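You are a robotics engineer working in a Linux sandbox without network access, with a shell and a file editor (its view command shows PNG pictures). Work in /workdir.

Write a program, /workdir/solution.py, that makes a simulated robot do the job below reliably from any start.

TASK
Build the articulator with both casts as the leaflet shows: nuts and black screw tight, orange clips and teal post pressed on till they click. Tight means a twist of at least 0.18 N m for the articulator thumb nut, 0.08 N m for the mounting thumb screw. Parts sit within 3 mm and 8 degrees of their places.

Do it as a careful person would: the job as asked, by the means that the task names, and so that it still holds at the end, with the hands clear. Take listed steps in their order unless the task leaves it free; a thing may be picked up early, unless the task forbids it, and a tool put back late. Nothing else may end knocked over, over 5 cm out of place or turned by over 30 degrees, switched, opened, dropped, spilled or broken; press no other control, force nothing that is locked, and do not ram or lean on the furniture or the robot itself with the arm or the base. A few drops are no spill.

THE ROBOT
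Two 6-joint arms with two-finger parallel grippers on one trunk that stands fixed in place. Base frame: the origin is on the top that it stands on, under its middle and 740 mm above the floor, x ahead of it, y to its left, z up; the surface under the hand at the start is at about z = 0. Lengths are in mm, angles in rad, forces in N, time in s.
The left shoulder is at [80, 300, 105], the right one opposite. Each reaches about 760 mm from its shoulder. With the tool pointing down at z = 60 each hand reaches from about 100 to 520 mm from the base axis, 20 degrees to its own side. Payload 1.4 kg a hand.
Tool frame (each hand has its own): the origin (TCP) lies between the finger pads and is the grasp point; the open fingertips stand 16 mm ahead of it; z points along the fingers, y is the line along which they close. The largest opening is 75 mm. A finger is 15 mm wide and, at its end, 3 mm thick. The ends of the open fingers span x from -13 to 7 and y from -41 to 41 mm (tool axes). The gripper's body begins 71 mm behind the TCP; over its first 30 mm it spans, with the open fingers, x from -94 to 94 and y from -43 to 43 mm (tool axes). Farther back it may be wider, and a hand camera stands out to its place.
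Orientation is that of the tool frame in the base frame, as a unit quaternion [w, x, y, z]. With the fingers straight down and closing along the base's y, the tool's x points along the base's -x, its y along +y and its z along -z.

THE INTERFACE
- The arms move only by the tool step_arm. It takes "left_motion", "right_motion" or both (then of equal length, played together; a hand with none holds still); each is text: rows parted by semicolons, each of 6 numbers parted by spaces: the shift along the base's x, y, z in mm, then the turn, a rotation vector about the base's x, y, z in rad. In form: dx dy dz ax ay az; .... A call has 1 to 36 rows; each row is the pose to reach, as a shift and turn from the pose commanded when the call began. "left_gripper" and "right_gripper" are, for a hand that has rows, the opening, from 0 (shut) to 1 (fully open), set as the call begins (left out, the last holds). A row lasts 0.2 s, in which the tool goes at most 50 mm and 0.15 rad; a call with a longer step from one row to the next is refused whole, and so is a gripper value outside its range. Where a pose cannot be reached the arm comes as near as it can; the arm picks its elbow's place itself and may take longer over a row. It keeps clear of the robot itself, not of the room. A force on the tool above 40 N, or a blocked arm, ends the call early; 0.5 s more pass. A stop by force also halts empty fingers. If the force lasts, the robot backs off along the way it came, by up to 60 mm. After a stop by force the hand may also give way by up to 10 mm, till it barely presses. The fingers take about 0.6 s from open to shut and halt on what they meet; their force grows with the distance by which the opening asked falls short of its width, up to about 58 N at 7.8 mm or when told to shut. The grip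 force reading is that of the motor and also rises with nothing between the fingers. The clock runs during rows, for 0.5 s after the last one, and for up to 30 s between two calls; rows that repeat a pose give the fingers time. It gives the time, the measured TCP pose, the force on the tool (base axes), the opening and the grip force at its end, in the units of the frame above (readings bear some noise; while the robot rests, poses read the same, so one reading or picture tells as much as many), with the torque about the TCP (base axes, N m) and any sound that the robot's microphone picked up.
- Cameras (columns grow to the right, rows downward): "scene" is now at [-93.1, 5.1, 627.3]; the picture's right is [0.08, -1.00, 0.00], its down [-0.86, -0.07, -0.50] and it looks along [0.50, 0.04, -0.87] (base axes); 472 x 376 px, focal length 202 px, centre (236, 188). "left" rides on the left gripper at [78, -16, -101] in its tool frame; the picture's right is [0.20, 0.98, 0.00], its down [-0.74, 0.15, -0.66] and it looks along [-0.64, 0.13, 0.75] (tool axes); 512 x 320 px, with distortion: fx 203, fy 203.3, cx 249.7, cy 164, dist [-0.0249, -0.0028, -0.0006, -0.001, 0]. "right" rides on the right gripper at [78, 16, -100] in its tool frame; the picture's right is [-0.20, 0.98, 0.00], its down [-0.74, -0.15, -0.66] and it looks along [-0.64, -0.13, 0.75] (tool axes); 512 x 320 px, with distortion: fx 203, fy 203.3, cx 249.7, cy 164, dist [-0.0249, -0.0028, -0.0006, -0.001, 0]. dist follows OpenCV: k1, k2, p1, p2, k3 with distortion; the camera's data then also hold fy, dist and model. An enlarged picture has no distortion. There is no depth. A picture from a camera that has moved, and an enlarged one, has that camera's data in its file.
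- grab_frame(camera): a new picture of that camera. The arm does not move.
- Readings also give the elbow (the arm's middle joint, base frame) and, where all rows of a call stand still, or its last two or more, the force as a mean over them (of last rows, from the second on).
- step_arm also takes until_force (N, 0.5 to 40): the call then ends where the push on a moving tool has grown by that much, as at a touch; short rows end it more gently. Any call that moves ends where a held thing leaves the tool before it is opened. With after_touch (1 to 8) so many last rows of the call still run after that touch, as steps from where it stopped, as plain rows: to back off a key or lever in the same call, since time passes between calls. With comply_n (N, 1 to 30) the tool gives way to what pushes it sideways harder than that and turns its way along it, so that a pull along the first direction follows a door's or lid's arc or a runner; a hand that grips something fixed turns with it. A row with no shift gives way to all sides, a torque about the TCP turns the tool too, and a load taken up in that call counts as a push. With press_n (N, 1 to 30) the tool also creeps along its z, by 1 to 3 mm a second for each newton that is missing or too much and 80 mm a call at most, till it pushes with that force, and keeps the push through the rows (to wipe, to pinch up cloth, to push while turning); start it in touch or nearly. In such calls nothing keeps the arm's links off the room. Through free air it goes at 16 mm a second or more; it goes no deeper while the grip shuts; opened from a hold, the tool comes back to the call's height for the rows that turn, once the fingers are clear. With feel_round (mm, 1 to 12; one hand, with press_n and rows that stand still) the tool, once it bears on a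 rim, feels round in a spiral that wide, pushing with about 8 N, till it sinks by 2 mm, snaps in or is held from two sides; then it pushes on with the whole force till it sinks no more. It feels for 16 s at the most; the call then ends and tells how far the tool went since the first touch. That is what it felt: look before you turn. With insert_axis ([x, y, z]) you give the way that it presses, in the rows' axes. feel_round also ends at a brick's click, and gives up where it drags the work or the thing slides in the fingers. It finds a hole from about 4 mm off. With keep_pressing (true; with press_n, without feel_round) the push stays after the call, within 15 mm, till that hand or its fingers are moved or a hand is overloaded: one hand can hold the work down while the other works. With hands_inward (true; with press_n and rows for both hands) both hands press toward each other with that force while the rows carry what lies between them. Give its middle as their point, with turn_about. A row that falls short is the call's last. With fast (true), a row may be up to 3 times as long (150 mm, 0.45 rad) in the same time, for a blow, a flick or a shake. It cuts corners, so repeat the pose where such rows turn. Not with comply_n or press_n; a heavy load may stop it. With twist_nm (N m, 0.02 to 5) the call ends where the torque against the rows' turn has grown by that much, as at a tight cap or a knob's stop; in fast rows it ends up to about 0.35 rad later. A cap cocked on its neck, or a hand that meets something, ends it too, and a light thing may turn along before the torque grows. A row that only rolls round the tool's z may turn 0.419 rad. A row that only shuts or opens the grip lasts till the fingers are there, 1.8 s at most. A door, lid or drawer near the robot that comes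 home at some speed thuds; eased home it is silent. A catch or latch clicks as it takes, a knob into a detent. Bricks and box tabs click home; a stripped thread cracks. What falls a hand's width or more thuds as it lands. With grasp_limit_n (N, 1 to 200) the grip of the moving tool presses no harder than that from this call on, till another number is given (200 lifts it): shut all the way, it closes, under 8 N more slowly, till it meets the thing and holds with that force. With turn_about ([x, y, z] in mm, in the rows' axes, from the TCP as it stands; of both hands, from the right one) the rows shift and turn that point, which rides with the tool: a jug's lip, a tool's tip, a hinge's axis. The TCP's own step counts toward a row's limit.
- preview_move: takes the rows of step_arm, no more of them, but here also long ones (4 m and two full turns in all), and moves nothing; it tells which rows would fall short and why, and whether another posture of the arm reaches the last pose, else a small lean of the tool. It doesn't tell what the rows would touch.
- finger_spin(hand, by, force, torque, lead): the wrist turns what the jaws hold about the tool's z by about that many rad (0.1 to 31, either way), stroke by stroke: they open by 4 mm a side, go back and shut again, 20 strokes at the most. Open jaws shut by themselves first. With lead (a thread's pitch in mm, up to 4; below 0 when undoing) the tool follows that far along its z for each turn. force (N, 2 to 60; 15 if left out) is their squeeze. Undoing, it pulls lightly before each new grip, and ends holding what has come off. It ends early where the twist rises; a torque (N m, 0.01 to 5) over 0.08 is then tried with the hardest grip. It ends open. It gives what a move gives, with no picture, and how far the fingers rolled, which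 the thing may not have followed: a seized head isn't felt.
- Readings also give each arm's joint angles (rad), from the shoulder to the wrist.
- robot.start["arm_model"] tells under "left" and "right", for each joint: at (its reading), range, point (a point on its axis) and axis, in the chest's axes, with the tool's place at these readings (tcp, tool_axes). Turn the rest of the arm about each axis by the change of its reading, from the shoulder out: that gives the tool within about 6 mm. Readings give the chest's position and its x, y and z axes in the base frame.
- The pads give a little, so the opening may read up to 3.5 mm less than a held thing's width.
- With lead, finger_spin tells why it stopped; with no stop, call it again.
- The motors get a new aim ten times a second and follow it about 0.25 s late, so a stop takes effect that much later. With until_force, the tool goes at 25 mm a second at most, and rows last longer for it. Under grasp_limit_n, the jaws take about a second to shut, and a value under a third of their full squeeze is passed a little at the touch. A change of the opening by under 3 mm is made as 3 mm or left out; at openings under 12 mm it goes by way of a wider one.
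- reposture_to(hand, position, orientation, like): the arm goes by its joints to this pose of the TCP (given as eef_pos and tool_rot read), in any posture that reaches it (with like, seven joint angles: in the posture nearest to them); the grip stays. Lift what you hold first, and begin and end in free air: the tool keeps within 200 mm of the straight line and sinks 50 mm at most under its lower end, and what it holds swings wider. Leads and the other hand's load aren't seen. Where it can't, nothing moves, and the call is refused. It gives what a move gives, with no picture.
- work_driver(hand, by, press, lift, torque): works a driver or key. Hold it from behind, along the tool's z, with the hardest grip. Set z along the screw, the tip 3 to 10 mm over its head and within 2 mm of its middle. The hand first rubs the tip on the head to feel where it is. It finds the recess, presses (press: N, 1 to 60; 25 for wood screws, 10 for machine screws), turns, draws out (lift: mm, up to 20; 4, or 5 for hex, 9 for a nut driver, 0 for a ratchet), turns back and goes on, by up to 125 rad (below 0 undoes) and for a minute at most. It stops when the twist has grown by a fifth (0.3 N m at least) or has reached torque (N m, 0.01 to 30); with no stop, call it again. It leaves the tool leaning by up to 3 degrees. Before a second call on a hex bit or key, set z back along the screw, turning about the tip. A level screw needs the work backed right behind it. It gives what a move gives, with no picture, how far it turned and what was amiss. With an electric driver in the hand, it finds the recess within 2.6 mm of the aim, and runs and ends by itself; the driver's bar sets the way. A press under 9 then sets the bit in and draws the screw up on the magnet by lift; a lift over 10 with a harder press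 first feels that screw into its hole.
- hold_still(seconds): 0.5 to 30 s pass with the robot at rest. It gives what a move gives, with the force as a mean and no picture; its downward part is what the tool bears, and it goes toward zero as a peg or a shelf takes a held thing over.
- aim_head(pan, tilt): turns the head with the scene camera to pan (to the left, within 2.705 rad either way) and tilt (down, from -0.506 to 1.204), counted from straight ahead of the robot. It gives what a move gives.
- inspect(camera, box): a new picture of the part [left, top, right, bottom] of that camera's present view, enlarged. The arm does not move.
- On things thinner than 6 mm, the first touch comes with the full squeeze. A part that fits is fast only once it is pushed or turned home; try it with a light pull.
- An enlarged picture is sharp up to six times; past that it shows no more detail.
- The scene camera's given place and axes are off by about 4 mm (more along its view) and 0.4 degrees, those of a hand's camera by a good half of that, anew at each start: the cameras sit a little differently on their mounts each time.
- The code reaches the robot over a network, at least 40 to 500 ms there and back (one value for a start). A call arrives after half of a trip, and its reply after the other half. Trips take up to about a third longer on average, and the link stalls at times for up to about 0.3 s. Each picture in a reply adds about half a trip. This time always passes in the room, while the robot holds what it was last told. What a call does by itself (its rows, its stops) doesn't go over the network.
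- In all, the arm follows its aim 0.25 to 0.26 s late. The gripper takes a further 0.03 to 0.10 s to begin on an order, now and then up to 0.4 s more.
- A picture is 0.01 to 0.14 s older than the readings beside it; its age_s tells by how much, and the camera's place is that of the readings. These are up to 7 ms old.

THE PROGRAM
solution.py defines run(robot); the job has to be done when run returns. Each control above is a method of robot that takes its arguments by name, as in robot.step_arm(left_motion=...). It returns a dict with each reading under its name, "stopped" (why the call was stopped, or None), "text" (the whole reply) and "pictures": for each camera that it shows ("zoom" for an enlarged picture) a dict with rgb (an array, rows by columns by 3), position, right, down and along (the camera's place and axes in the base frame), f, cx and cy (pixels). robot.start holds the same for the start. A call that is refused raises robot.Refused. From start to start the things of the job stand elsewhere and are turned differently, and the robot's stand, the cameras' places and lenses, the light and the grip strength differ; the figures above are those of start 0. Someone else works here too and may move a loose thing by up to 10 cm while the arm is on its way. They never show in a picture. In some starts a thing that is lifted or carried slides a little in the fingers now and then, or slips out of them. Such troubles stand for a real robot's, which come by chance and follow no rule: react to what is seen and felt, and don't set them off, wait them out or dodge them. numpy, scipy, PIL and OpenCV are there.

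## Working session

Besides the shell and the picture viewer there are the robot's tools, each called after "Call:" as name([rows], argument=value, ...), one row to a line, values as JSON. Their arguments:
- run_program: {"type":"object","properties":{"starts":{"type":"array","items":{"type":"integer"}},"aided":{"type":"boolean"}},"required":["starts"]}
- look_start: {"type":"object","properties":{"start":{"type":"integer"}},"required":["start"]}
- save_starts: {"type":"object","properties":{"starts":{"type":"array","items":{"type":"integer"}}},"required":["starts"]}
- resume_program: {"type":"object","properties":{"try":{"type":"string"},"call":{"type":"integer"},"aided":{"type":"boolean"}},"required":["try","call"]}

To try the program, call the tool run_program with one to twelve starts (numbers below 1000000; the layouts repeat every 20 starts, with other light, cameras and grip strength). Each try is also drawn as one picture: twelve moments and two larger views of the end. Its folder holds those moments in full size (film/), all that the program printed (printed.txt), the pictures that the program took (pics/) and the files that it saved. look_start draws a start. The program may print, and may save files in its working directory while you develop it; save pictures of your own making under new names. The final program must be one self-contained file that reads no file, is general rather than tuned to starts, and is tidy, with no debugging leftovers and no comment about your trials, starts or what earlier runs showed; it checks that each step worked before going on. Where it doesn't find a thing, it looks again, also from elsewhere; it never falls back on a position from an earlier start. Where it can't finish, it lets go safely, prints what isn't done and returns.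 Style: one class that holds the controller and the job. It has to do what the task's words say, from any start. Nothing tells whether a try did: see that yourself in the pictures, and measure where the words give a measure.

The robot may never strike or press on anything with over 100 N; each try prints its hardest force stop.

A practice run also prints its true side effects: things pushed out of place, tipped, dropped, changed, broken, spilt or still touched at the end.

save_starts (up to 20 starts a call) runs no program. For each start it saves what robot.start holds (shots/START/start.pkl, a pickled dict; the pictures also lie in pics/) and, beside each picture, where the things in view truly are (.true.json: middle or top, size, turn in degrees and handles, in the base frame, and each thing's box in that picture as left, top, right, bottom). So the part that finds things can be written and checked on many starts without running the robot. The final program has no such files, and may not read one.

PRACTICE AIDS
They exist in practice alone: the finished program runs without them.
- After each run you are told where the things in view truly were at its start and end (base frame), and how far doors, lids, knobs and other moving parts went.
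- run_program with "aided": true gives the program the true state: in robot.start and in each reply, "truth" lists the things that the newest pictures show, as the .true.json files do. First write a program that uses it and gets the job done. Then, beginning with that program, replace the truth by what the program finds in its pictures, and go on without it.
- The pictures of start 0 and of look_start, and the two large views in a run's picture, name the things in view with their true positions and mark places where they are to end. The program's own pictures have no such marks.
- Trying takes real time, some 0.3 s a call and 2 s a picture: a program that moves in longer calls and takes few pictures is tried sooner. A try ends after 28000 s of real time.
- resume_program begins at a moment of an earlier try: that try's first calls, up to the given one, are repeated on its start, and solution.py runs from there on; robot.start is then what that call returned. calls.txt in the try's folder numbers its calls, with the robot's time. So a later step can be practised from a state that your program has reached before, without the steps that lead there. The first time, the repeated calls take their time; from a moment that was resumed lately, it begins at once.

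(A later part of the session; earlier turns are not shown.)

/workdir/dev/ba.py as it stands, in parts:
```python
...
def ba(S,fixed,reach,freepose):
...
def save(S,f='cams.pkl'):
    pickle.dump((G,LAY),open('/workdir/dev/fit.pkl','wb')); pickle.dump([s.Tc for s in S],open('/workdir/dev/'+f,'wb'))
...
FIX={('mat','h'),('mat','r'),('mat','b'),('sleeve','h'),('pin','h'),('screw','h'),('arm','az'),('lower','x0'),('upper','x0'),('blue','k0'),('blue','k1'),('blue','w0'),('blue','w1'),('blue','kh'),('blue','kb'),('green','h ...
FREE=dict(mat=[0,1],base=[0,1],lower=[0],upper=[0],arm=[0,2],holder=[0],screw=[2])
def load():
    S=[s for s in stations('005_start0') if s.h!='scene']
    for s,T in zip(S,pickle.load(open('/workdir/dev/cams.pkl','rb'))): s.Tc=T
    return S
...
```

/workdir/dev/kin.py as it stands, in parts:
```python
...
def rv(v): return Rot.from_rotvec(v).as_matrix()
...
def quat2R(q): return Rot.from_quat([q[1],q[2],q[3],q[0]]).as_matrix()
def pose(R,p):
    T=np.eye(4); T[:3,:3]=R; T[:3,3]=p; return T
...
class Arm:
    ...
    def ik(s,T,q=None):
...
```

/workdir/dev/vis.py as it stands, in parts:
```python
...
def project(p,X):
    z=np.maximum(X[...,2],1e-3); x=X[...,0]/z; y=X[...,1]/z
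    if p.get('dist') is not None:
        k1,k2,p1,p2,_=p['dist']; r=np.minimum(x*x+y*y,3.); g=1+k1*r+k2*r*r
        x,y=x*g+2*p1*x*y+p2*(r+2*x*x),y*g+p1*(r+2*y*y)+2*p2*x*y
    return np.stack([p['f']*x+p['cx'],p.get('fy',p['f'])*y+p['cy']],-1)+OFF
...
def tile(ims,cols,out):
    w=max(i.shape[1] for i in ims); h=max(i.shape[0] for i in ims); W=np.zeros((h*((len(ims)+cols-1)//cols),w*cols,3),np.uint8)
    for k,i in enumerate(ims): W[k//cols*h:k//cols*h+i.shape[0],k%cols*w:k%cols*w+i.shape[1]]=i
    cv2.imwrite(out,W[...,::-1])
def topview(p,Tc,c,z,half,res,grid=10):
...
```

```bash
cd /workdir; grep -E '^(h|a[012]|down|up|uf|zero|press) ' runs/006_start1/printed.txt | sed 's/ None//; s/, / /g; s/  */ /g' | cut -c1-120 | awk '{ if ($1 ~ /^a/) {$3=""; print $1,$2,$4,$5,$6,$7,$8,$9,$10,$11,$12,$13} else print}'
```

```text
h 6.9 [238.3 91.6 149.7] [0.864 -0.059 1.773 1.171 1.59 0.073] [-0.7 0.3 0.1] [0.01 0.02 -0.02]
a0 1 [239.1 91. 150.5] [0.862 -0.058 1.768 1.171 1.59 0.072] [-1.7
a0 1 [239.1 91. 150.6] [0.862 -0.058 1.768 1.171 1.59 0.072] [-0.7
a0 1 [241. 90. 150.7] [0.86 -0.051 1.761 1.171 1.59 0.072] [-0.8
a0 1 [241.4 90.1 150.3] [0.859 -0.049 1.759 1.171 1.59 0.07] [-0.4
a0 1 [242.8 89.9 151. ] [0.857 -0.047 1.756 1.171 1.59 0.068]
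a0 1 [243.4 90.1 150.5] [0.853 -0.044 1.754 1.171 1.59 0.066] [-0.8
a0 -1 [243. 89.8 150.6] [0.855 -0.045 1.754 1.171 1.59 0.066] [-0.4
a0 -1 [242.5 89.4 150.7] [0.857 -0.045 1.756 1.171 1.59 0.066] [-0.5
a0 -1 [242.4 89.3 150.7] [0.859 -0.045 1.756 1.171 1.59 0.066] [0.4
a0 -1 [242. 88.9 150.6] [0.86 -0.045 1.756 1.171 1.592 0.07] [1.0
a0 -1 [241.7 88.9 151.1] [0.862 -0.047 1.756 1.171 1.592 0.07] [0.4
a0 -1 [240.1 89.4 151.8] [0.864 -0.054 1.759 1.171 1.592 0.072] [0.5
a0 -1 [238.8 88.9 151.9] [0.869 -0.056 1.761 1.171 1.592 0.077] [1.0
a0 -1 [238. 89.2 151.3] [0.871 -0.059 1.766 1.171 1.592 0.079] [1.4
a0 -1 [236.7 89.2 151.1] [0.873 -0.059 1.768 1.171 1.592 0.08] [0.4
a0 -1 [236.6 89.7 151.7] [0.873 -0.065 1.768 1.171 1.592 0.08] [1.1
a0 1 [236.7 89.7 151.7] [0.873 -0.063 1.768 1.171 1.592 0.08] [0.6
a0 1 [236.7 89.5 151.6] [0.873 -0.063 1.768 1.171 1.592 0.082] [-0.5
a0 1 [237.1 89.8 151.5] [0.871 -0.063 1.768 1.171 1.592 0.08] [0.0
a0 1 [237.6 89.5 151. ] [0.869 -0.059 1.766 1.171 1.592 0.08]
h 25.7 [237.6 89.6 151.1] [0.869 -0.059 1.766 1.171 1.592 0.08] [-1.5 0.6 -0.2] [0.01 0.02 -0.01]
a1 1 [237.9 89.8 151.3] [0.869 -0.059 1.766 1.171 1.592 0.08] [-0.8
a1 1 [238.5 90.1 151.4] [0.867 -0.059 1.766 1.171 1.592 0.079] [0.1
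a1 1 [238.8 91.2 151.1] [0.864 -0.061 1.768 1.171 1.592 0.075] [0.8
a1 1 [238.7 92. 150.5] [0.862 -0.061 1.772 1.171 1.592 0.073] [0.6
a1 1 [238.5 93.6 150.4] [0.86 -0.066 1.777 1.171 1.592 0.072] [-0.1
a1 1 [238.9 94.3 150.7] [0.857 -0.068 1.777 1.171 1.592 0.068] [0.5
a1 -1 [238.8 94.2 150.7] [0.857 -0.068 1.777 1.171 1.592 0.068] [-0.8
a1 -1 [238.9 94.2 150.7] [0.857 -0.068 1.777 1.171 1.592 0.068] [-1.4
a1 -1 [238.9 93.8 151.2] [0.859 -0.068 1.775 1.171 1.592 0.068] [-1.3
a1 -1 [239. 92.9 151.1] [0.86 -0.065 1.773 1.171 1.592 0.068] [-0.4
a1 -1 [238.2 92.6 151.1] [0.864 -0.066 1.773 1.171 1.592 0.073] [-1.3
a1 -1 [238.4 91.1 151.2] [0.866 -0.061 1.768 1.171 1.593 0.073] [-1.3
a1 -1 [238.3 90.4 151.1] [0.867 -0.059 1.766 1.171 1.593 0.077] [-1.0
a1 -1 [237.6 89.2 150.6] [0.871 -0.056 1.766 1.171 1.593 0.079] [-0.1
a1 -1 [238.6 87.4 151.3] [0.873 -0.051 1.758 1.171 1.593 0.08] [-0.8
a1 -1 [238.3 87.1 150.5] [0.874 -0.047 1.758 1.171 1.593 0.082] [-0.1
a1 1 [238.3 87.1 150.5] [0.874 -0.047 1.758 1.171 1.593 0.082] [-0.2
a1 1 [239.1 87.5 150.7] [0.869 -0.049 1.758 1.171 1.592 0.082] [0.9
a1 1 [238.8 87.4 150.4] [0.871 -0.049 1.759 1.171 1.593 0.082] [0.4
a1 1 [238.9 88. 150.6] [0.869 -0.051 1.759 1.171 1.593 0.08] [0.2
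h 44.5 [239. 88.3 150.6] [0.869 -0.051 1.761 1.171 1.593 0.08] [0.7 0.1 0.2] [-0.02 -0.02 0.02]
a2 1 [239. 88.3 150.6] [0.869 -0.051 1.761 1.171 1.593 0.08] [1.0
a2 1 [238.8 88.5 150.6] [0.869 -0.051 1.759 1.173 1.593 0.08] [-0.4
a2 1 [238.6 88.7 151.1] [0.869 -0.051 1.758 1.176 1.593 0.08] [-0.6
a2 1 [238.3 89. 151.4] [0.869 -0.051 1.758 1.176 1.593 0.08] [-0.5
a2 1 [238.6 88.9 153. ] [0.869 -0.051 1.751 1.183 1.593 0.08]
a2 1 [238.5 88.8 154.2] [0.869 -0.051 1.747 1.185 1.593 0.08] [-0.7
a2 -1 [238.5 88.8 154.1] [0.869 -0.051 1.747 1.185 1.593 0.08] [-0.4
a2 -1 [238.5 88.8 154.1] [0.869 -0.051 1.747 1.185 1.593 0.08] [0.0
a2 -1 [238.5 88.8 153.8] [0.869 -0.051 1.749 1.183 1.593 0.08] [-0.1
a2 -1 [238.5 88.8 153.7] [0.869 -0.051 1.749 1.183 1.593 0.08] [0.1
a2 -1 [238.5 89.3 151.7] [0.869 -0.052 1.758 1.178 1.593 0.08] [0.9
a2 -1 [238.1 88.6 151.8] [0.871 -0.051 1.758 1.176 1.593 0.08] [0.1
a2 -1 [238.1 89. 149.9] [0.871 -0.052 1.765 1.171 1.593 0.08] [1.3
a2 -1 [238.5 89.3 148.5] [0.869 -0.052 1.77 1.166 1.592 0.08] [0.1
a2 -1 [238.3 88.9 148.2] [0.871 -0.052 1.772 1.164 1.593 0.08] [-0.2
a2 -1 [238.4 88.5 147.3] [0.871 -0.052 1.775 1.159 1.593 0.08] [-0.4
a2 1 [238.5 88.8 147.6] [0.869 -0.054 1.775 1.159 1.593 0.08] [0.5
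a2 1 [238.8 89. 147.4] [0.869 -0.052 1.775 1.161 1.593 0.08] [-0.5
a2 1 [238.7 89.1 147.9] [0.869 -0.054 1.773 1.162 1.593 0.08] [0.2
a2 1 [238.5 89.3 148.2] [0.869 -0.054 1.772 1.164 1.593 0.08] [-0.8
h 63.3 [238.6 89.3 148.3] [0.869 -0.054 1.772 1.164 1.593 0.08] [0.7 0.8 0.1] [0.0 -0.02 0.0]
down 68.9 [230.2 -71.8 40.9] [1.143 0.485 1.541 0.867 1.665 0.351] [-0.1 0.5 0.2] [0.0 0.0 0.03]
down 70.2 [230.2 -71.7 38.6] [1.143 0.489 1.545 0.86 1.665 0.351] [0.0 0.8 -0.2] [-0.02 0.0 0.03]
down 71.3 [230.3 -72.1 37. ] [1.143 0.49 1.548 0.855 1.665 0.351] [-0.5 -0.9 0.4] [0.01 0.01 0.02]
down 72.5 [230.2 -71.9 34. ] [1.143 0.494 1.557 0.843 1.665 0.351] [0.5 0.5 0.6] [0.02 -0.01 0.01]
down 73.7 [230.7 -72.8 32.3] [1.143 0.497 1.559 0.838 1.665 0.351] [0.4 -0.5 0.8] [0.01 0.01 0.0]
down 74.9 [230.2 -72.1 30. ] [1.143 0.499 1.566 0.831 1.665 0.351] [-0.1 -0.2 0.4] [0.0 0.02 0.02]
down 76.0 [230.6 -72.4 28.6] [1.143 0.499 1.569 0.824 1.665 0.351] [-0.2 -0.6 1.2] [0.01 0.0 0.03]
down 77.2 [230.6 -72.1 26.3] [1.143 0.501 1.576 0.817 1.665 0.351] [-0.5 0.1 3.1] [0.01 0.01 0.0]
down 78.4 [230.6 -72.1 26.2] [1.143 0.501 1.576 0.815 1.665 0.351] [0.0 -0.9 3.6] [0.05 0.02 0.0]
down 79.7 [230.6 -72.1 26.1] [1.143 0.501 1.578 0.815 1.665 0.351] [-0.5 -1.4 4.0] [0.09 0.01 0.03]
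down 81.0 [230.6 -72.1 26.1] [1.143 0.501 1.578 0.815 1.665 0.351] [0.0 -1.1 4.9] [0.05 0.04 0.02]
down 82.1 [230.5 -72.2 25.9] [1.143 0.501 1.578 0.815 1.665 0.351] [0.6 -0.4 6.4] [0.11 0.0 0.01]
down 83.3 [230.5 -72.2 25.9] [1.143 0.499 1.58 0.813 1.663 0.349] [-0.5 0.2 5.9] [0.04 0.02 -0.02]
down 84.5 [230.4 -72.3 25.8] [1.143 0.499 1.58 0.812 1.663 0.349] [-1.0 -0.5 7.7] [0.09 0.0 0.01]
down 85.7 [230.1 -72.4 26.2] [1.143 0.499 1.58 0.812 1.663 0.349] [-0.5 -0.5 9.0] [0.12 0.04 -0.02]
down 86.8 [230.1 -72.4 26.2] [1.143 0.499 1.58 0.812 1.663 0.349] [0.1 0.1 9.5] [0.08 0.02 0.01]
up 88.2 [230. -72.4 26.2] [1.143 0.499 1.581 0.812 1.663 0.349] [-0.8 0.1 10.0] [0.07 0.05 0.02]
up 89.3 [230. -72.4 26.3] [1.143 0.499 1.581 0.812 1.663 0.349] [0.1 0.1 7.9] [0.05 0.02 -0.02]
up 90.5 [230.1 -72.4 26.4] [1.143 0.499 1.581 0.812 1.663 0.349] [-0.3 0.4 6.9] [0.04 0.0 0.04]
up 91.7 [230.1 -72.4 26.4] [1.143 0.499 1.581 0.812 1.663 0.349] [-0.9 -0.3 5.8] [0.05 0.02 0.05]
up 92.9 [229.2 -70.7 36.8] [1.143 0.497 1.539 0.871 1.663 0.347] [-0.1 0.2 -0.2] [0.01 0.0 0.01]
uf 94.4 [230.7 -71.2 32.1] [1.141 0.497 1.557 0.845 1.663 0.347] [-0.9 0.3 0.3] [-0.02 0.03 0.03] stopped in row 5 (left
h 96.0 [230.7 -71.2 32.1] [1.141 0.497 1.557 0.845 1.663 0.347] [-1.0 0.7 -0.5] [0.0 0.02 -0.01]
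zero 97.1 [230.7 -71.2 32.1] [1.141 0.497 1.557 0.845 1.663 0.347] [-0.4 0.7 0.5] [0.03 -0.03 -0.01]
up 98.3 [230.8 -71.3 48.6] [1.141 0.492 1.497 0.916 1.663 0.347] [-0.8 2.6 -1.5] [-0.04 0.0 0.04]
uf 101.3 [230.3 -73.1 27.1] [1.143 0.504 1.569 0.822 1.665 0.349] [1.9 -3.9 1.2] [0.03 0.03 -0.01] stopped in row 13 (le
h 102.9 [231.3 -72.7 26.9] [1.141 0.504 1.569 0.822 1.663 0.347] [0.7 -0.8 0.5] [0.03 0.0 -0.03]
zero 104.1 [231.3 -72.7 26.9] [1.141 0.504 1.569 0.82 1.663 0.347] [0.3 -0.6 -0.1] [0.04 0.02 0.02]
up 105.3 [230.7 -71.6 41.8] [1.141 0.496 1.518 0.888 1.663 0.347] [0.4 0.4 -0.7] [-0.03 0.01 -0.02]
uf 106.3 [231.1 -71.4 41.6] [1.14 0.496 1.522 0.887 1.663 0.347] [-0.7 1.2 -1.1] [-0.01 0.0 0.01] stopped in row 2 (left
press 108.7 [231. -71.9 26.4] [1.141 0.499 1.58 0.812 1.663 0.347] [-0.2 -0.4 7.0] [0.08 0.02 0.0]
h 110.2 [230.8 -72. 26.3] [1.141 0.499 1.58 0.812 1.663 0.349] [-0.2 -0.3 6.3] [0.06 0.03 0.03]
up 111.4 [230.1 -70. 32.8] [1.141 0.499 1.553 0.855 1.663 0.347] [-0.6 -0.7 -0.7] [-0.02 -0.03 0.03]
```

```bash
cd /workdir/dev; cat > dead.py <<'EOF'
from off import *
import sys
for run,k in (('005_start0',0),('006_start1',1)):
    st=pickle.load(open(f'../shots/{k}/start.pkl','rb')); L=pickle.load(open(f'../runs/{run}/log.pkl','rb'))
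    for h in('left','right'):
        A=Arm(st,h); C=pose(quat2R(st[h+'_tool_rot']),st[h+'_eef_pos']); q0=A.at; qc=A.at; R=[]
        for n,kw,r,last in L:
            if n!='step_arm' or h+'_motion' not in kw: continue
            if r['stopped'] or any('reach' in x for x in r) or r[h+'_wrist_force'][2]>2.8: break
            v=np.array(kw[h+'_motion'].split(';')[-1].split(),float); C=pose(rv(v[3:])@C[:3,:3],C[:3,3]+v[:3])
            qc0=qc; qc=A.ik(C,qc)[0]; q=np.array(r[h+'_joint angles'])[J]; R.append(np.r_[qc-q,qc-qc0]); q0=q
        if not R: continue
        R=np.array(R); print(run,h,len(R))
        for j in range(6):
            for nm,lo,hi in(('big',.02,9),('small',.0015,.02)):
                p=(R[:,6+j]>lo)&(R[:,6+j]<hi); m=(-R[:,6+j]>lo)&(-R[:,6+j]<hi)
                if p.sum()>1 and m.sum()>1: print('  J',j+1,nm,'+ %.1f±%.1f  - %.1f±%.1f mrad'%(1e3*R[p,j].mean(),1e3*R[p,j].std(),1e3*R[m,j].mean(),1e3*R[m,j].std()),p.sum(),m.sum(),end='')
            print('   range',(1e3*R[:,j].min()).round(1),(1e3*R[:,j].max()).round(1))
EOF
python3 dead.py
```

```text
005_start0 left 31
  J 1 big + 1.7±2.3  - -0.1±3.6 mrad 13 9   range -3.7 6.8
  J 2 big + 2.9±5.7  - -4.4±4.0 mrad 13 13   range -12.1 10.1
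  J 3 big + 1.6±3.9  - -4.7±5.4 mrad 12 12   range -10.7 11.1
  J 4 big + 5.6±5.5  - -1.9±3.2 mrad 10 12   range -8.4 12.1
  J 5 big + 4.0±3.7  - -4.0±2.6 mrad 8 9  J 5 small + -1.0±4.0  - -0.9±4.0 mrad 4 3   range -8.5 11.0
  J 6 big + 3.1±2.2  - -1.0±5.1 mrad 12 11   range -6.9 7.3
005_start0 right 4
   range -8.1 3.1
   range -7.0 0.7
   range -12.3 6.7
   range -8.4 2.1
  J 5 small + 2.9±2.0  - -5.0±2.0 mrad 2 2   range -7.0 4.8
   range -5.3 0.2
006_start1 left 71
  J 1 small + -2.1±1.6  - -5.2±2.4 mrad 20 20   range -8.2 1.9
  J 2 small + 3.3±3.4  - -4.6±2.2 mrad 27 20   range -8.2 10.7
  J 3 small + 3.8±2.6  - -2.7±3.3 mrad 37 30   range -10.3 7.8
  J 4 small + 3.1±3.1  - -5.3±2.7 mrad 10 17   range -8.4 8.0
   range -4.5 2.2
  J 6 big + 1.6±1.0  - -3.0±1.3 mrad 2 2  J 6 small + -0.7±2.4  - -5.8±3.1 mrad 20 20   range -9.9 4.4
```

```bash
cd /workdir/dev; head -12 ../runs/004_start0/calls.txt | tr '\n' ';'; cat > det.py <<'EOF'
from fing import *
import ba as B
S=load(); S34=S[:34]
FIX2=(FIX-{('mat','h'),('mat','r'),('mat','b')})
G['mat'].update(b=1.5,lx=239.5,ly=959.2)
for reach in (2,1.5,1.2,1.2,1.2): ba(S34,FIX2,reach,FREE)
print(G['mat'],LAY['mat'],G['base'],LAY['base']); save(S)
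def best(P,n=1,half=(20,20),res=9,lo=0):
    c=[]
    for s in S34:
        for p in s.pics:
            X=xf(inv(s.Tc),P); uv=project(p,X)
            if X[2]>0 and p['f']>400 and (np.abs(uv-[256,160])<[200,120]).all(): d=s.Tc[:3,3]-P; c.append((-d[2]/np.linalg.norm(d)-.1*p['f']/X[2],s,p))
    c.sort(key=lambda x:x[0]); return [topview(p,s.Tc,P[:2],P[2],half,res,5) for _,s,p in c[lo:lo+n]]
ims=best(np.array([234,385,23.]),1,(10,10),16)+best(np.array([172,385,23.]),1,(10,10),16)+best(np.array([186,-220,23.]),1,(16,16),10)+best(np.array([272,-315,41.]),1,(16,16),10)+best(np.array([274,-225,20.]),1,(10,10),16)+best(np.array([236,385,15.]),1,(80,40),2)
tile(ims,6,'../pics/m.png')
EOF
python3 det.py
```

```text
1 1.0 s step_arm;2 1.9 s step_arm;3 3.0 s step_arm;4 3.9 s step_arm;5 5.8 s step_arm;6 6.7 s step_arm;7 6.9 s grab_frame;8 7.2 s inspect;9 7.5 s inspect;10 9.2 s step_arm;11 10.1 s step_arm;12 10.3 s grab_frame;reach 2 med 0.20921873463307047 off [ 0.    0.    0.08  0.02 -0.06]
reach 1.5 med 0.20350892869099174 off [ 0.    0.    0.08  0.03 -0.06]
reach 1.2 med 0.19758113012066186 off [ 0.    0.    0.07  0.04 -0.06]
reach 1.2 med 0.19660232419464238 off [ 0.    0.    0.07  0.04 -0.06]
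reach 1.2 med 0.19644512317724178 off [ 0.    0.    0.07  0.03 -0.06]
{'lx': 239.863, 'ly': 959.628, 'h': 5.084, 'r': 3.061, 'b': 2.097} (266.123, 29.872, 8, 0) {'x0': 95.762, 'y0': 77.802, 'x1': 51.728, 'y1': 77.793, 'x2': -81.792, 'y2': 23.904, 'r': 7.669, 'h': 13.881, 'b': 0.812, 'rx': 73.994, 'ry': 60.049, 'rr': 3.976, 'rh': 105.051, 'rb': 1.197, 'py': 18.016, 'pr': 3.072, 'ph': 7.087, 'pt': 1.494, 'pb': 4.752, 'fx': -62.017, 'fr': 4.106, 'fh': 7.037, 'ft': 2.496, 'fb': 6.537, 'b0': 2.522} (236.039, 84.985, 8, 0)
```

```bash
cd /workdir; ls; ls dev runs; wc -l dev/*.py; cat dev/kin.py dev/vis.py
```

```text
dev
pics
runs
shots
solution.py
start0
dev:
armfit.py
armfit2.py
ba.py
ba2.py
base.py
cams.pkl
dead.py
det.py
exp1.py
exp2.py
exp3.py
fing.py
fing2.py
fing3.py
finger.pkl
fit.pkl
kin.py
mk.py
models.py
mont.py
mount.pkl
off.py
view.py
vis.py

runs:
002_start1
003_start0
004_start0
005_start0
006_start1
   25 dev/armfit.py
   22 dev/armfit2.py
   67 dev/ba.py
   12 dev/ba2.py
   30 dev/base.py
   18 dev/dead.py
   16 dev/det.py
   18 dev/exp1.py
   39 dev/exp2.py
   31 dev/exp3.py
   26 dev/fing.py
   13 dev/fing2.py
   31 dev/fing3.py
   35 dev/kin.py
   10 dev/mk.py
   62 dev/models.py
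   12 dev/mont.py
   45 dev/off.py
   28 dev/view.py
  125 dev/vis.py
  665 total
import numpy as np
from scipy.spatial.transform import Rotation as Rot
J=[0,1,3,4,5,6]
def rv(v): return Rot.from_rotvec(v).as_matrix()
def logR(R): return Rot.from_matrix(R).as_rotvec()
def quat2R(q): return Rot.from_quat([q[1],q[2],q[3],q[0]]).as_matrix()
def pose(R,p):
    T=np.eye(4); T[:3,:3]=R; T[:3,3]=p; return T
def toolR(yaw=0,tilt=0,roll=0):
    return rv([0,0,np.radians(yaw)])@rv([0,-np.radians(tilt),0])@rv([np.radians(roll),0,0])@np.diag([-1.,1,-1])
class Arm:
    def __init__(s,start,side):
        m=start['arm_model'][side]; c=np.array(start['chest position'])
        s.at=np.array(m['at'])[J]; s.rng=np.array(m['range'])[J]
        s.pt=np.array(m['point'])[J]+c; a=np.array(m['axis'])[J]; s.ax=a/np.linalg.norm(a,axis=1)[:,None]
        s.T0=pose(Rot.from_matrix(np.array(m['tool_axes']).T).as_matrix(),np.array(m['tcp'])+c)
    def fk(s,q,jac=False):
        T=np.eye(4); P=[];A=[]
        for i in range(6):
            P.append(T[:3,:3]@s.pt[i]+T[:3,3]); A.append(T[:3,:3]@s.ax[i])
            R=rv(s.ax[i]*(q[i]-s.at[i])); T=T@pose(R,s.pt[i]-R@s.pt[i])
        T=T@s.T0
        if not jac: return T
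        P=np.array(P);A=np.array(A)
        return T,np.vstack([np.cross(A,T[:3,3]-P).T,A.T]),P,A
    def ik(s,T,q=None):
        q=s.at.copy() if q is None else np.array(q,float)
        for _ in range(60):
            F,Jm,_,_=s.fk(q,True)
            e=np.r_[T[:3,3]-F[:3,3],200*logR(T[:3,:3]@F[:3,:3].T)]
            if np.linalg.norm(e)<1e-3: break
            Jm[3:]*=200
            d=np.linalg.solve(Jm.T@Jm+np.eye(6),Jm.T@e)
            q=q+d*min(1,0.4/np.abs(d).max())
        return q,np.linalg.norm(e),np.minimum(q-s.rng[:,0],s.rng[:,1]-q)
import numpy as np, cv2
from types import SimpleNamespace as NS
from kin import *
def circle(r,n=40,c=(0,0)):
    a=(np.arange(n)+.5)*2*np.pi/n
    return np.c_[c[0]+r*np.cos(a),c[1]+r*np.sin(a)]
def inset(P,d):
    P=np.asarray(P,float); e=np.roll(P,-1,0)-P; n=np.c_[e[:,1],-e[:,0]]/np.linalg.norm(e,axis=1)[:,None]; m=np.roll(n,1,0)
    return P-d*(n+m)/(1+(n*m).sum(1))[:,None]
def rounded(P,r,k=4):
    P=inset(P,r); e=np.roll(P,-1,0)-P; a=np.arctan2(-e[:,0],e[:,1]); b=np.roll(a,1); out=[]
    for p,a1,a0 in zip(P,a,b):
        t=a0+np.linspace(0,1,k)*((a1-a0)%(2*np.pi)); out.append(p+r*np.c_[np.cos(t),np.sin(t)])
    return np.vstack(out)
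def mirrored(H):
    H=[tuple(p) for p in H]
    return np.array(H+[(x,-y) for x,y in H[::-1] if y!=0],float)
def rect(lx,ly,c=(0,0)): return mirrored([(lx/2,ly/2),(-lx/2,ly/2)])+c
def loft(rings,T=None,seen=True,joined=None):
    V=np.array([np.c_[P,np.full(len(P),z)] for P,z in rings]); k,n=V.shape[:2]
    if T is not None: V=V@T[:3,:3].T+T[:3,3]
    A,B,C,D=V[:-1],np.roll(V[:-1],-1,1),np.roll(V[1:],-1,1),V[1:]
    up=np.array([0,0,1.]) if T is None else T[:3,2]
    N=np.vstack([np.cross(C-A,D-B).reshape(-1,3),-up,up]); N/=np.linalg.norm(N,axis=1)[:,None]
    V=V.reshape(-1,3); d=(V@N.T).max(0)
    i=np.arange(k*n).reshape(k,n); f=np.arange((k-1)*n).reshape(k-1,n); F=(k-1)*n
    E=np.vstack([np.c_[i.ravel(),np.roll(i,-1,1).ravel(),np.r_[np.full(n,F),f.ravel()],np.r_[f.ravel(),np.full(n,F+1)]],
                 np.c_[i[:-1].ravel(),i[1:].ravel(),f.ravel(),np.roll(f,1,1).ravel()]])
    if joined is not None: E=E[~(E[:,2:]==F+joined).any(1)]
    return NS(V=V,N=N,d=d,E=E,solid=True,seen=seen)
def prism(P,z0,z1,b0=0,b1=0,**kw):
    r=([(inset(P,b0),z0)] if b0 else [])+[(P,z0+b0),(P,z1-b1)]+([(inset(P,b1),z1)] if b1 else [])
    return loft(r,**kw)
def lathe(prof,c=(0,0),n=40,**kw): return loft([(circle(r,n,c),z) for r,z in prof],**kw)
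def mark(P,z,T=None):
    n=len(P); V=np.c_[P,np.full(n,z)]; i=np.arange(n); N=np.array([[0,0,1.]])
    if T is not None: V=V@T[:3,:3].T+T[:3,3]; N=N@T[:3,:3].T
    return NS(V=V,N=N,d=V[:1]@N[0],E=np.c_[i,np.roll(i,-1),0*i,0*i],solid=False,seen=True)
def camT(p): return pose(Rot.from_matrix(np.c_[p['right'],p['down'],p['along']]).as_matrix(),p['position'])
def project(p,X):
    z=np.maximum(X[...,2],1e-3); x=X[...,0]/z; y=X[...,1]/z
    if p.get('dist') is not None:
        k1,k2,p1,p2,_=p['dist']; r=np.minimum(x*x+y*y,3.); g=1+k1*r+k2*r*r
        x,y=x*g+2*p1*x*y+p2*(r+2*x*x),y*g+p1*(r+2*y*y)+2*p2*x*y
    return np.stack([p['f']*x+p['cx'],p.get('fy',p['f'])*y+p['cy']],-1)+OFF
OFF=-0.5
def inv(T): return pose(T[:3,:3].T,-T[:3,:3].T@T[:3,3])
def xf(T,P): return np.asarray(P)@T[:3,:3].T+T[:3,3]
def twist(v): return pose(rv(v[3:]),v[:3])
def outline(p,Tc,things,step=4,margin=3):
    """things: list of (solids,T). returns samples."""
    h,w=p['rgb'].shape[:2]; out=[]; occ=[]
    for ti,(S,T) in enumerate(things):
        M=inv(Tc)@T; eye=inv(M)[:3,3]
        for si,s in enumerate(S):
            X=xf(M,s.V)
            if X[:,2].max()<20: continue
            uv=project(p,X); lo,hi=uv.min(0),uv.max(0)
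            if X[:,2].min()<20: lo,hi=np.array([-1e4,-1e4]),np.array([1e4,1e4])
            if hi[0]<0 or hi[1]<0 or lo[0]>w or lo[1]>h: continue
            if s.solid: occ.append((ti,si,s,inv(M),eye,lo,hi))
            if not s.seen: continue
            fr=s.N@eye>s.d
            E=s.E[fr[s.E[:,2]]!=fr[s.E[:,3]]] if s.solid else s.E[fr[s.E[:,2]]]
            if not len(E): continue
            a,b=X[E[:,0]],X[E[:,1]]
            L=np.linalg.norm(np.cross(a+b,b-a),axis=1)/np.linalg.norm(a+b,axis=1)*p['f']/np.maximum(np.maximum(a[:,2],b[:,2]),60)/step
            c=np.r_[0,np.cumsum(L)]; u=np.arange(.5,c[-1]); k=np.searchsorted(c,u)-1; t=(u-c[k])/L[k]
            P=a[k]+t[:,None]*(b-a)[k]; d=(b-a)[k]; d=d/np.linalg.norm(d,axis=1)[:,None]
            q=project(p,P); tg=project(p,P+.01*d)-q; tg/=np.linalg.norm(tg,axis=1)[:,None]+1e-12
            n=np.c_[tg[:,1],-tg[:,0]]
            n*=np.where((n*(project(p,P+.002*(X.mean(0)-P))-q)).sum(1)>0,-1,1)[:,None]
            out.append(np.c_[P,q,n,np.full(len(k),ti),np.full(len(k),si),E[k,0],E[k,1],t])
    A=np.vstack(out) if out else np.zeros((0,12))
    A=A[(A[:,2]>20)&(A[:,3]>margin)&(A[:,3]<w-1-margin)&(A[:,4]>margin)&(A[:,4]<h-1-margin)&(np.hypot(A[:,0],A[:,1])<1.7*A[:,2])]
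    ok=np.ones(len(A),bool)
    for ti,si,s,Mi,eye,lo,hi in occ:
        k=np.nonzero(ok&(A[:,3:5]>=lo-2).all(1)&(A[:,3:5]<=hi+2).all(1)&~((A[:,7]==ti)&(A[:,8]==si)))[0]
        if not len(k): continue
        den=(xf(Mi,A[k,:3])-eye)@s.N.T; num=s.d-.05-s.N@eye
        t=num/np.where(np.abs(den)<1e-9,1e-9,den)
        t0=np.where(den<0,t,0).max(1); t1=np.where(den>=0,t,1).min(1)
        ok[k[(t0<t1)&(t0<.999)]]=False
    A=A[ok]
    return NS(X=A[:,:3],uv=A[:,3:5],n=A[:,5:7],thing=A[:,7].astype(int),solid=A[:,8].astype(int),a=A[:,9].astype(int),b=A[:,10].astype(int),t=A[:,11])
def sample(img,uv):
    sh=uv.shape[:-1]; m=uv.reshape(-1,2).astype(np.float32); n=len(m); pad=-n%1000
    m=np.vstack([m,np.zeros((pad,2),np.float32)]).reshape(-1,1000,2)
    o=cv2.remap(img,m,None,cv2.INTER_LINEAR,borderMode=cv2.BORDER_REPLICATE)
    return o.reshape((-1,)+img.shape[2:])[:n].reshape(sh+img.shape[2:])
def prep(p):
    if 'img' not in p: p['img']=cv2.GaussianBlur(np.sqrt(p['rgb'].astype(np.float32)+10)*22,(0,0),.6)
    return p['img']
def profiles(p,uv,n,reach):
    s=np.arange(-reach-1.5,reach+1.51,.5); t=np.c_[-n[:,1],n[:,0]]
    P=sample(prep(p),uv[:,None,None]+s[None,:,None,None]*n[:,None,None]+np.array([-1.2,0,1.2])[None,None,:,None]*t[:,None,None]).mean(2)
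    return s[2:-2],np.linalg.norm(P[:,4:]-P[:,:-4],axis=2),P
def edges(p,uv,n,reach):
    s,G,_=profiles(p,uv,n,reach)
    peak=(G[:,1:-1]>=G[:,:-2])&(G[:,1:-1]>G[:,2:])
    sc=np.where(peak,np.sqrt(G[:,1:-1])*np.exp(-.5*(s[1:-1]/reach/.8)**2),0); k=sc.argmax(1)+1; i=np.arange(len(k))
    a,b,c=G[i,k-1],G[i,k],G[i,k+1]
    return s[k]+.25*(a-c)/np.minimum(a-2*b+c,-1e-6),np.where(sc.max(1)>0,b,0)
def overlay(p,Tc,things,sc=2,step=3):
    o=outline(p,Tc,things,step); im=cv2.resize(p['rgb'],None,fx=sc,fy=sc,interpolation=cv2.INTER_CUBIC)
    for u in (o.uv+.5)*sc-.5: cv2.circle(im,(int(round(u[0]*8)),int(round(u[1]*8))),5,(255,0,0),-1,cv2.LINE_AA,3)
    return im
def tile(ims,cols,out):
    w=max(i.shape[1] for i in ims); h=max(i.shape[0] for i in ims); W=np.zeros((h*((len(ims)+cols-1)//cols),w*cols,3),np.uint8)
    for k,i in enumerate(ims): W[k//cols*h:k//cols*h+i.shape[0],k%cols*w:k%cols*w+i.shape[1]]=i
    cv2.imwrite(out,W[...,::-1])
def topview(p,Tc,c,z,half,res,grid=10):
    hx,hy=half; xs=c[0]+hx-(np.arange(int(2*hx*res))+.5)/res; ys=c[1]+hy-(np.arange(int(2*hy*res))+.5)/res
    X,Y=np.meshgrid(xs,ys,indexing='ij'); uv=project(p,xf(inv(Tc),np.stack([X,Y,0*X+z],-1))).astype(np.float32)
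    im=cv2.remap(p['rgb'],uv,None,cv2.INTER_CUBIC); o=im.copy()
    for g in range(-int(hx//grid)*grid,int(hx)+1,grid):
        v=int((hx-g)*res); cv2.line(o,(0,v),(im.shape[1],v),(255,255,0),1); cv2.putText(im,str(g),(0,v),0,.35,(255,0,0))
    for g in range(-int(hy//grid)*grid,int(hy)+1,grid):
        u=int((hy-g)*res); cv2.line(o,(u,0),(u,im.shape[0]),(255,255,0),1); cv2.putText(im,str(g),(u,10),0,.35,(255,0,0))
    return cv2.addWeighted(im,.75,o,.25,0)
def backproj(p,Tc,uv,z):
    uv=np.atleast_2d(uv).astype(float); xy=(uv-OFF-[p['cx'],p['cy']])/p['f']
    for _ in range(8): xy+=(uv-project(p,np.c_[xy,np.ones(len(xy))]))/p['f']
    d=np.c_[xy,np.ones(len(xy))]@Tc[:3,:3].T
    return Tc[:3,3]+d*((z-Tc[2,3])/d[:,2])[:,None]
```

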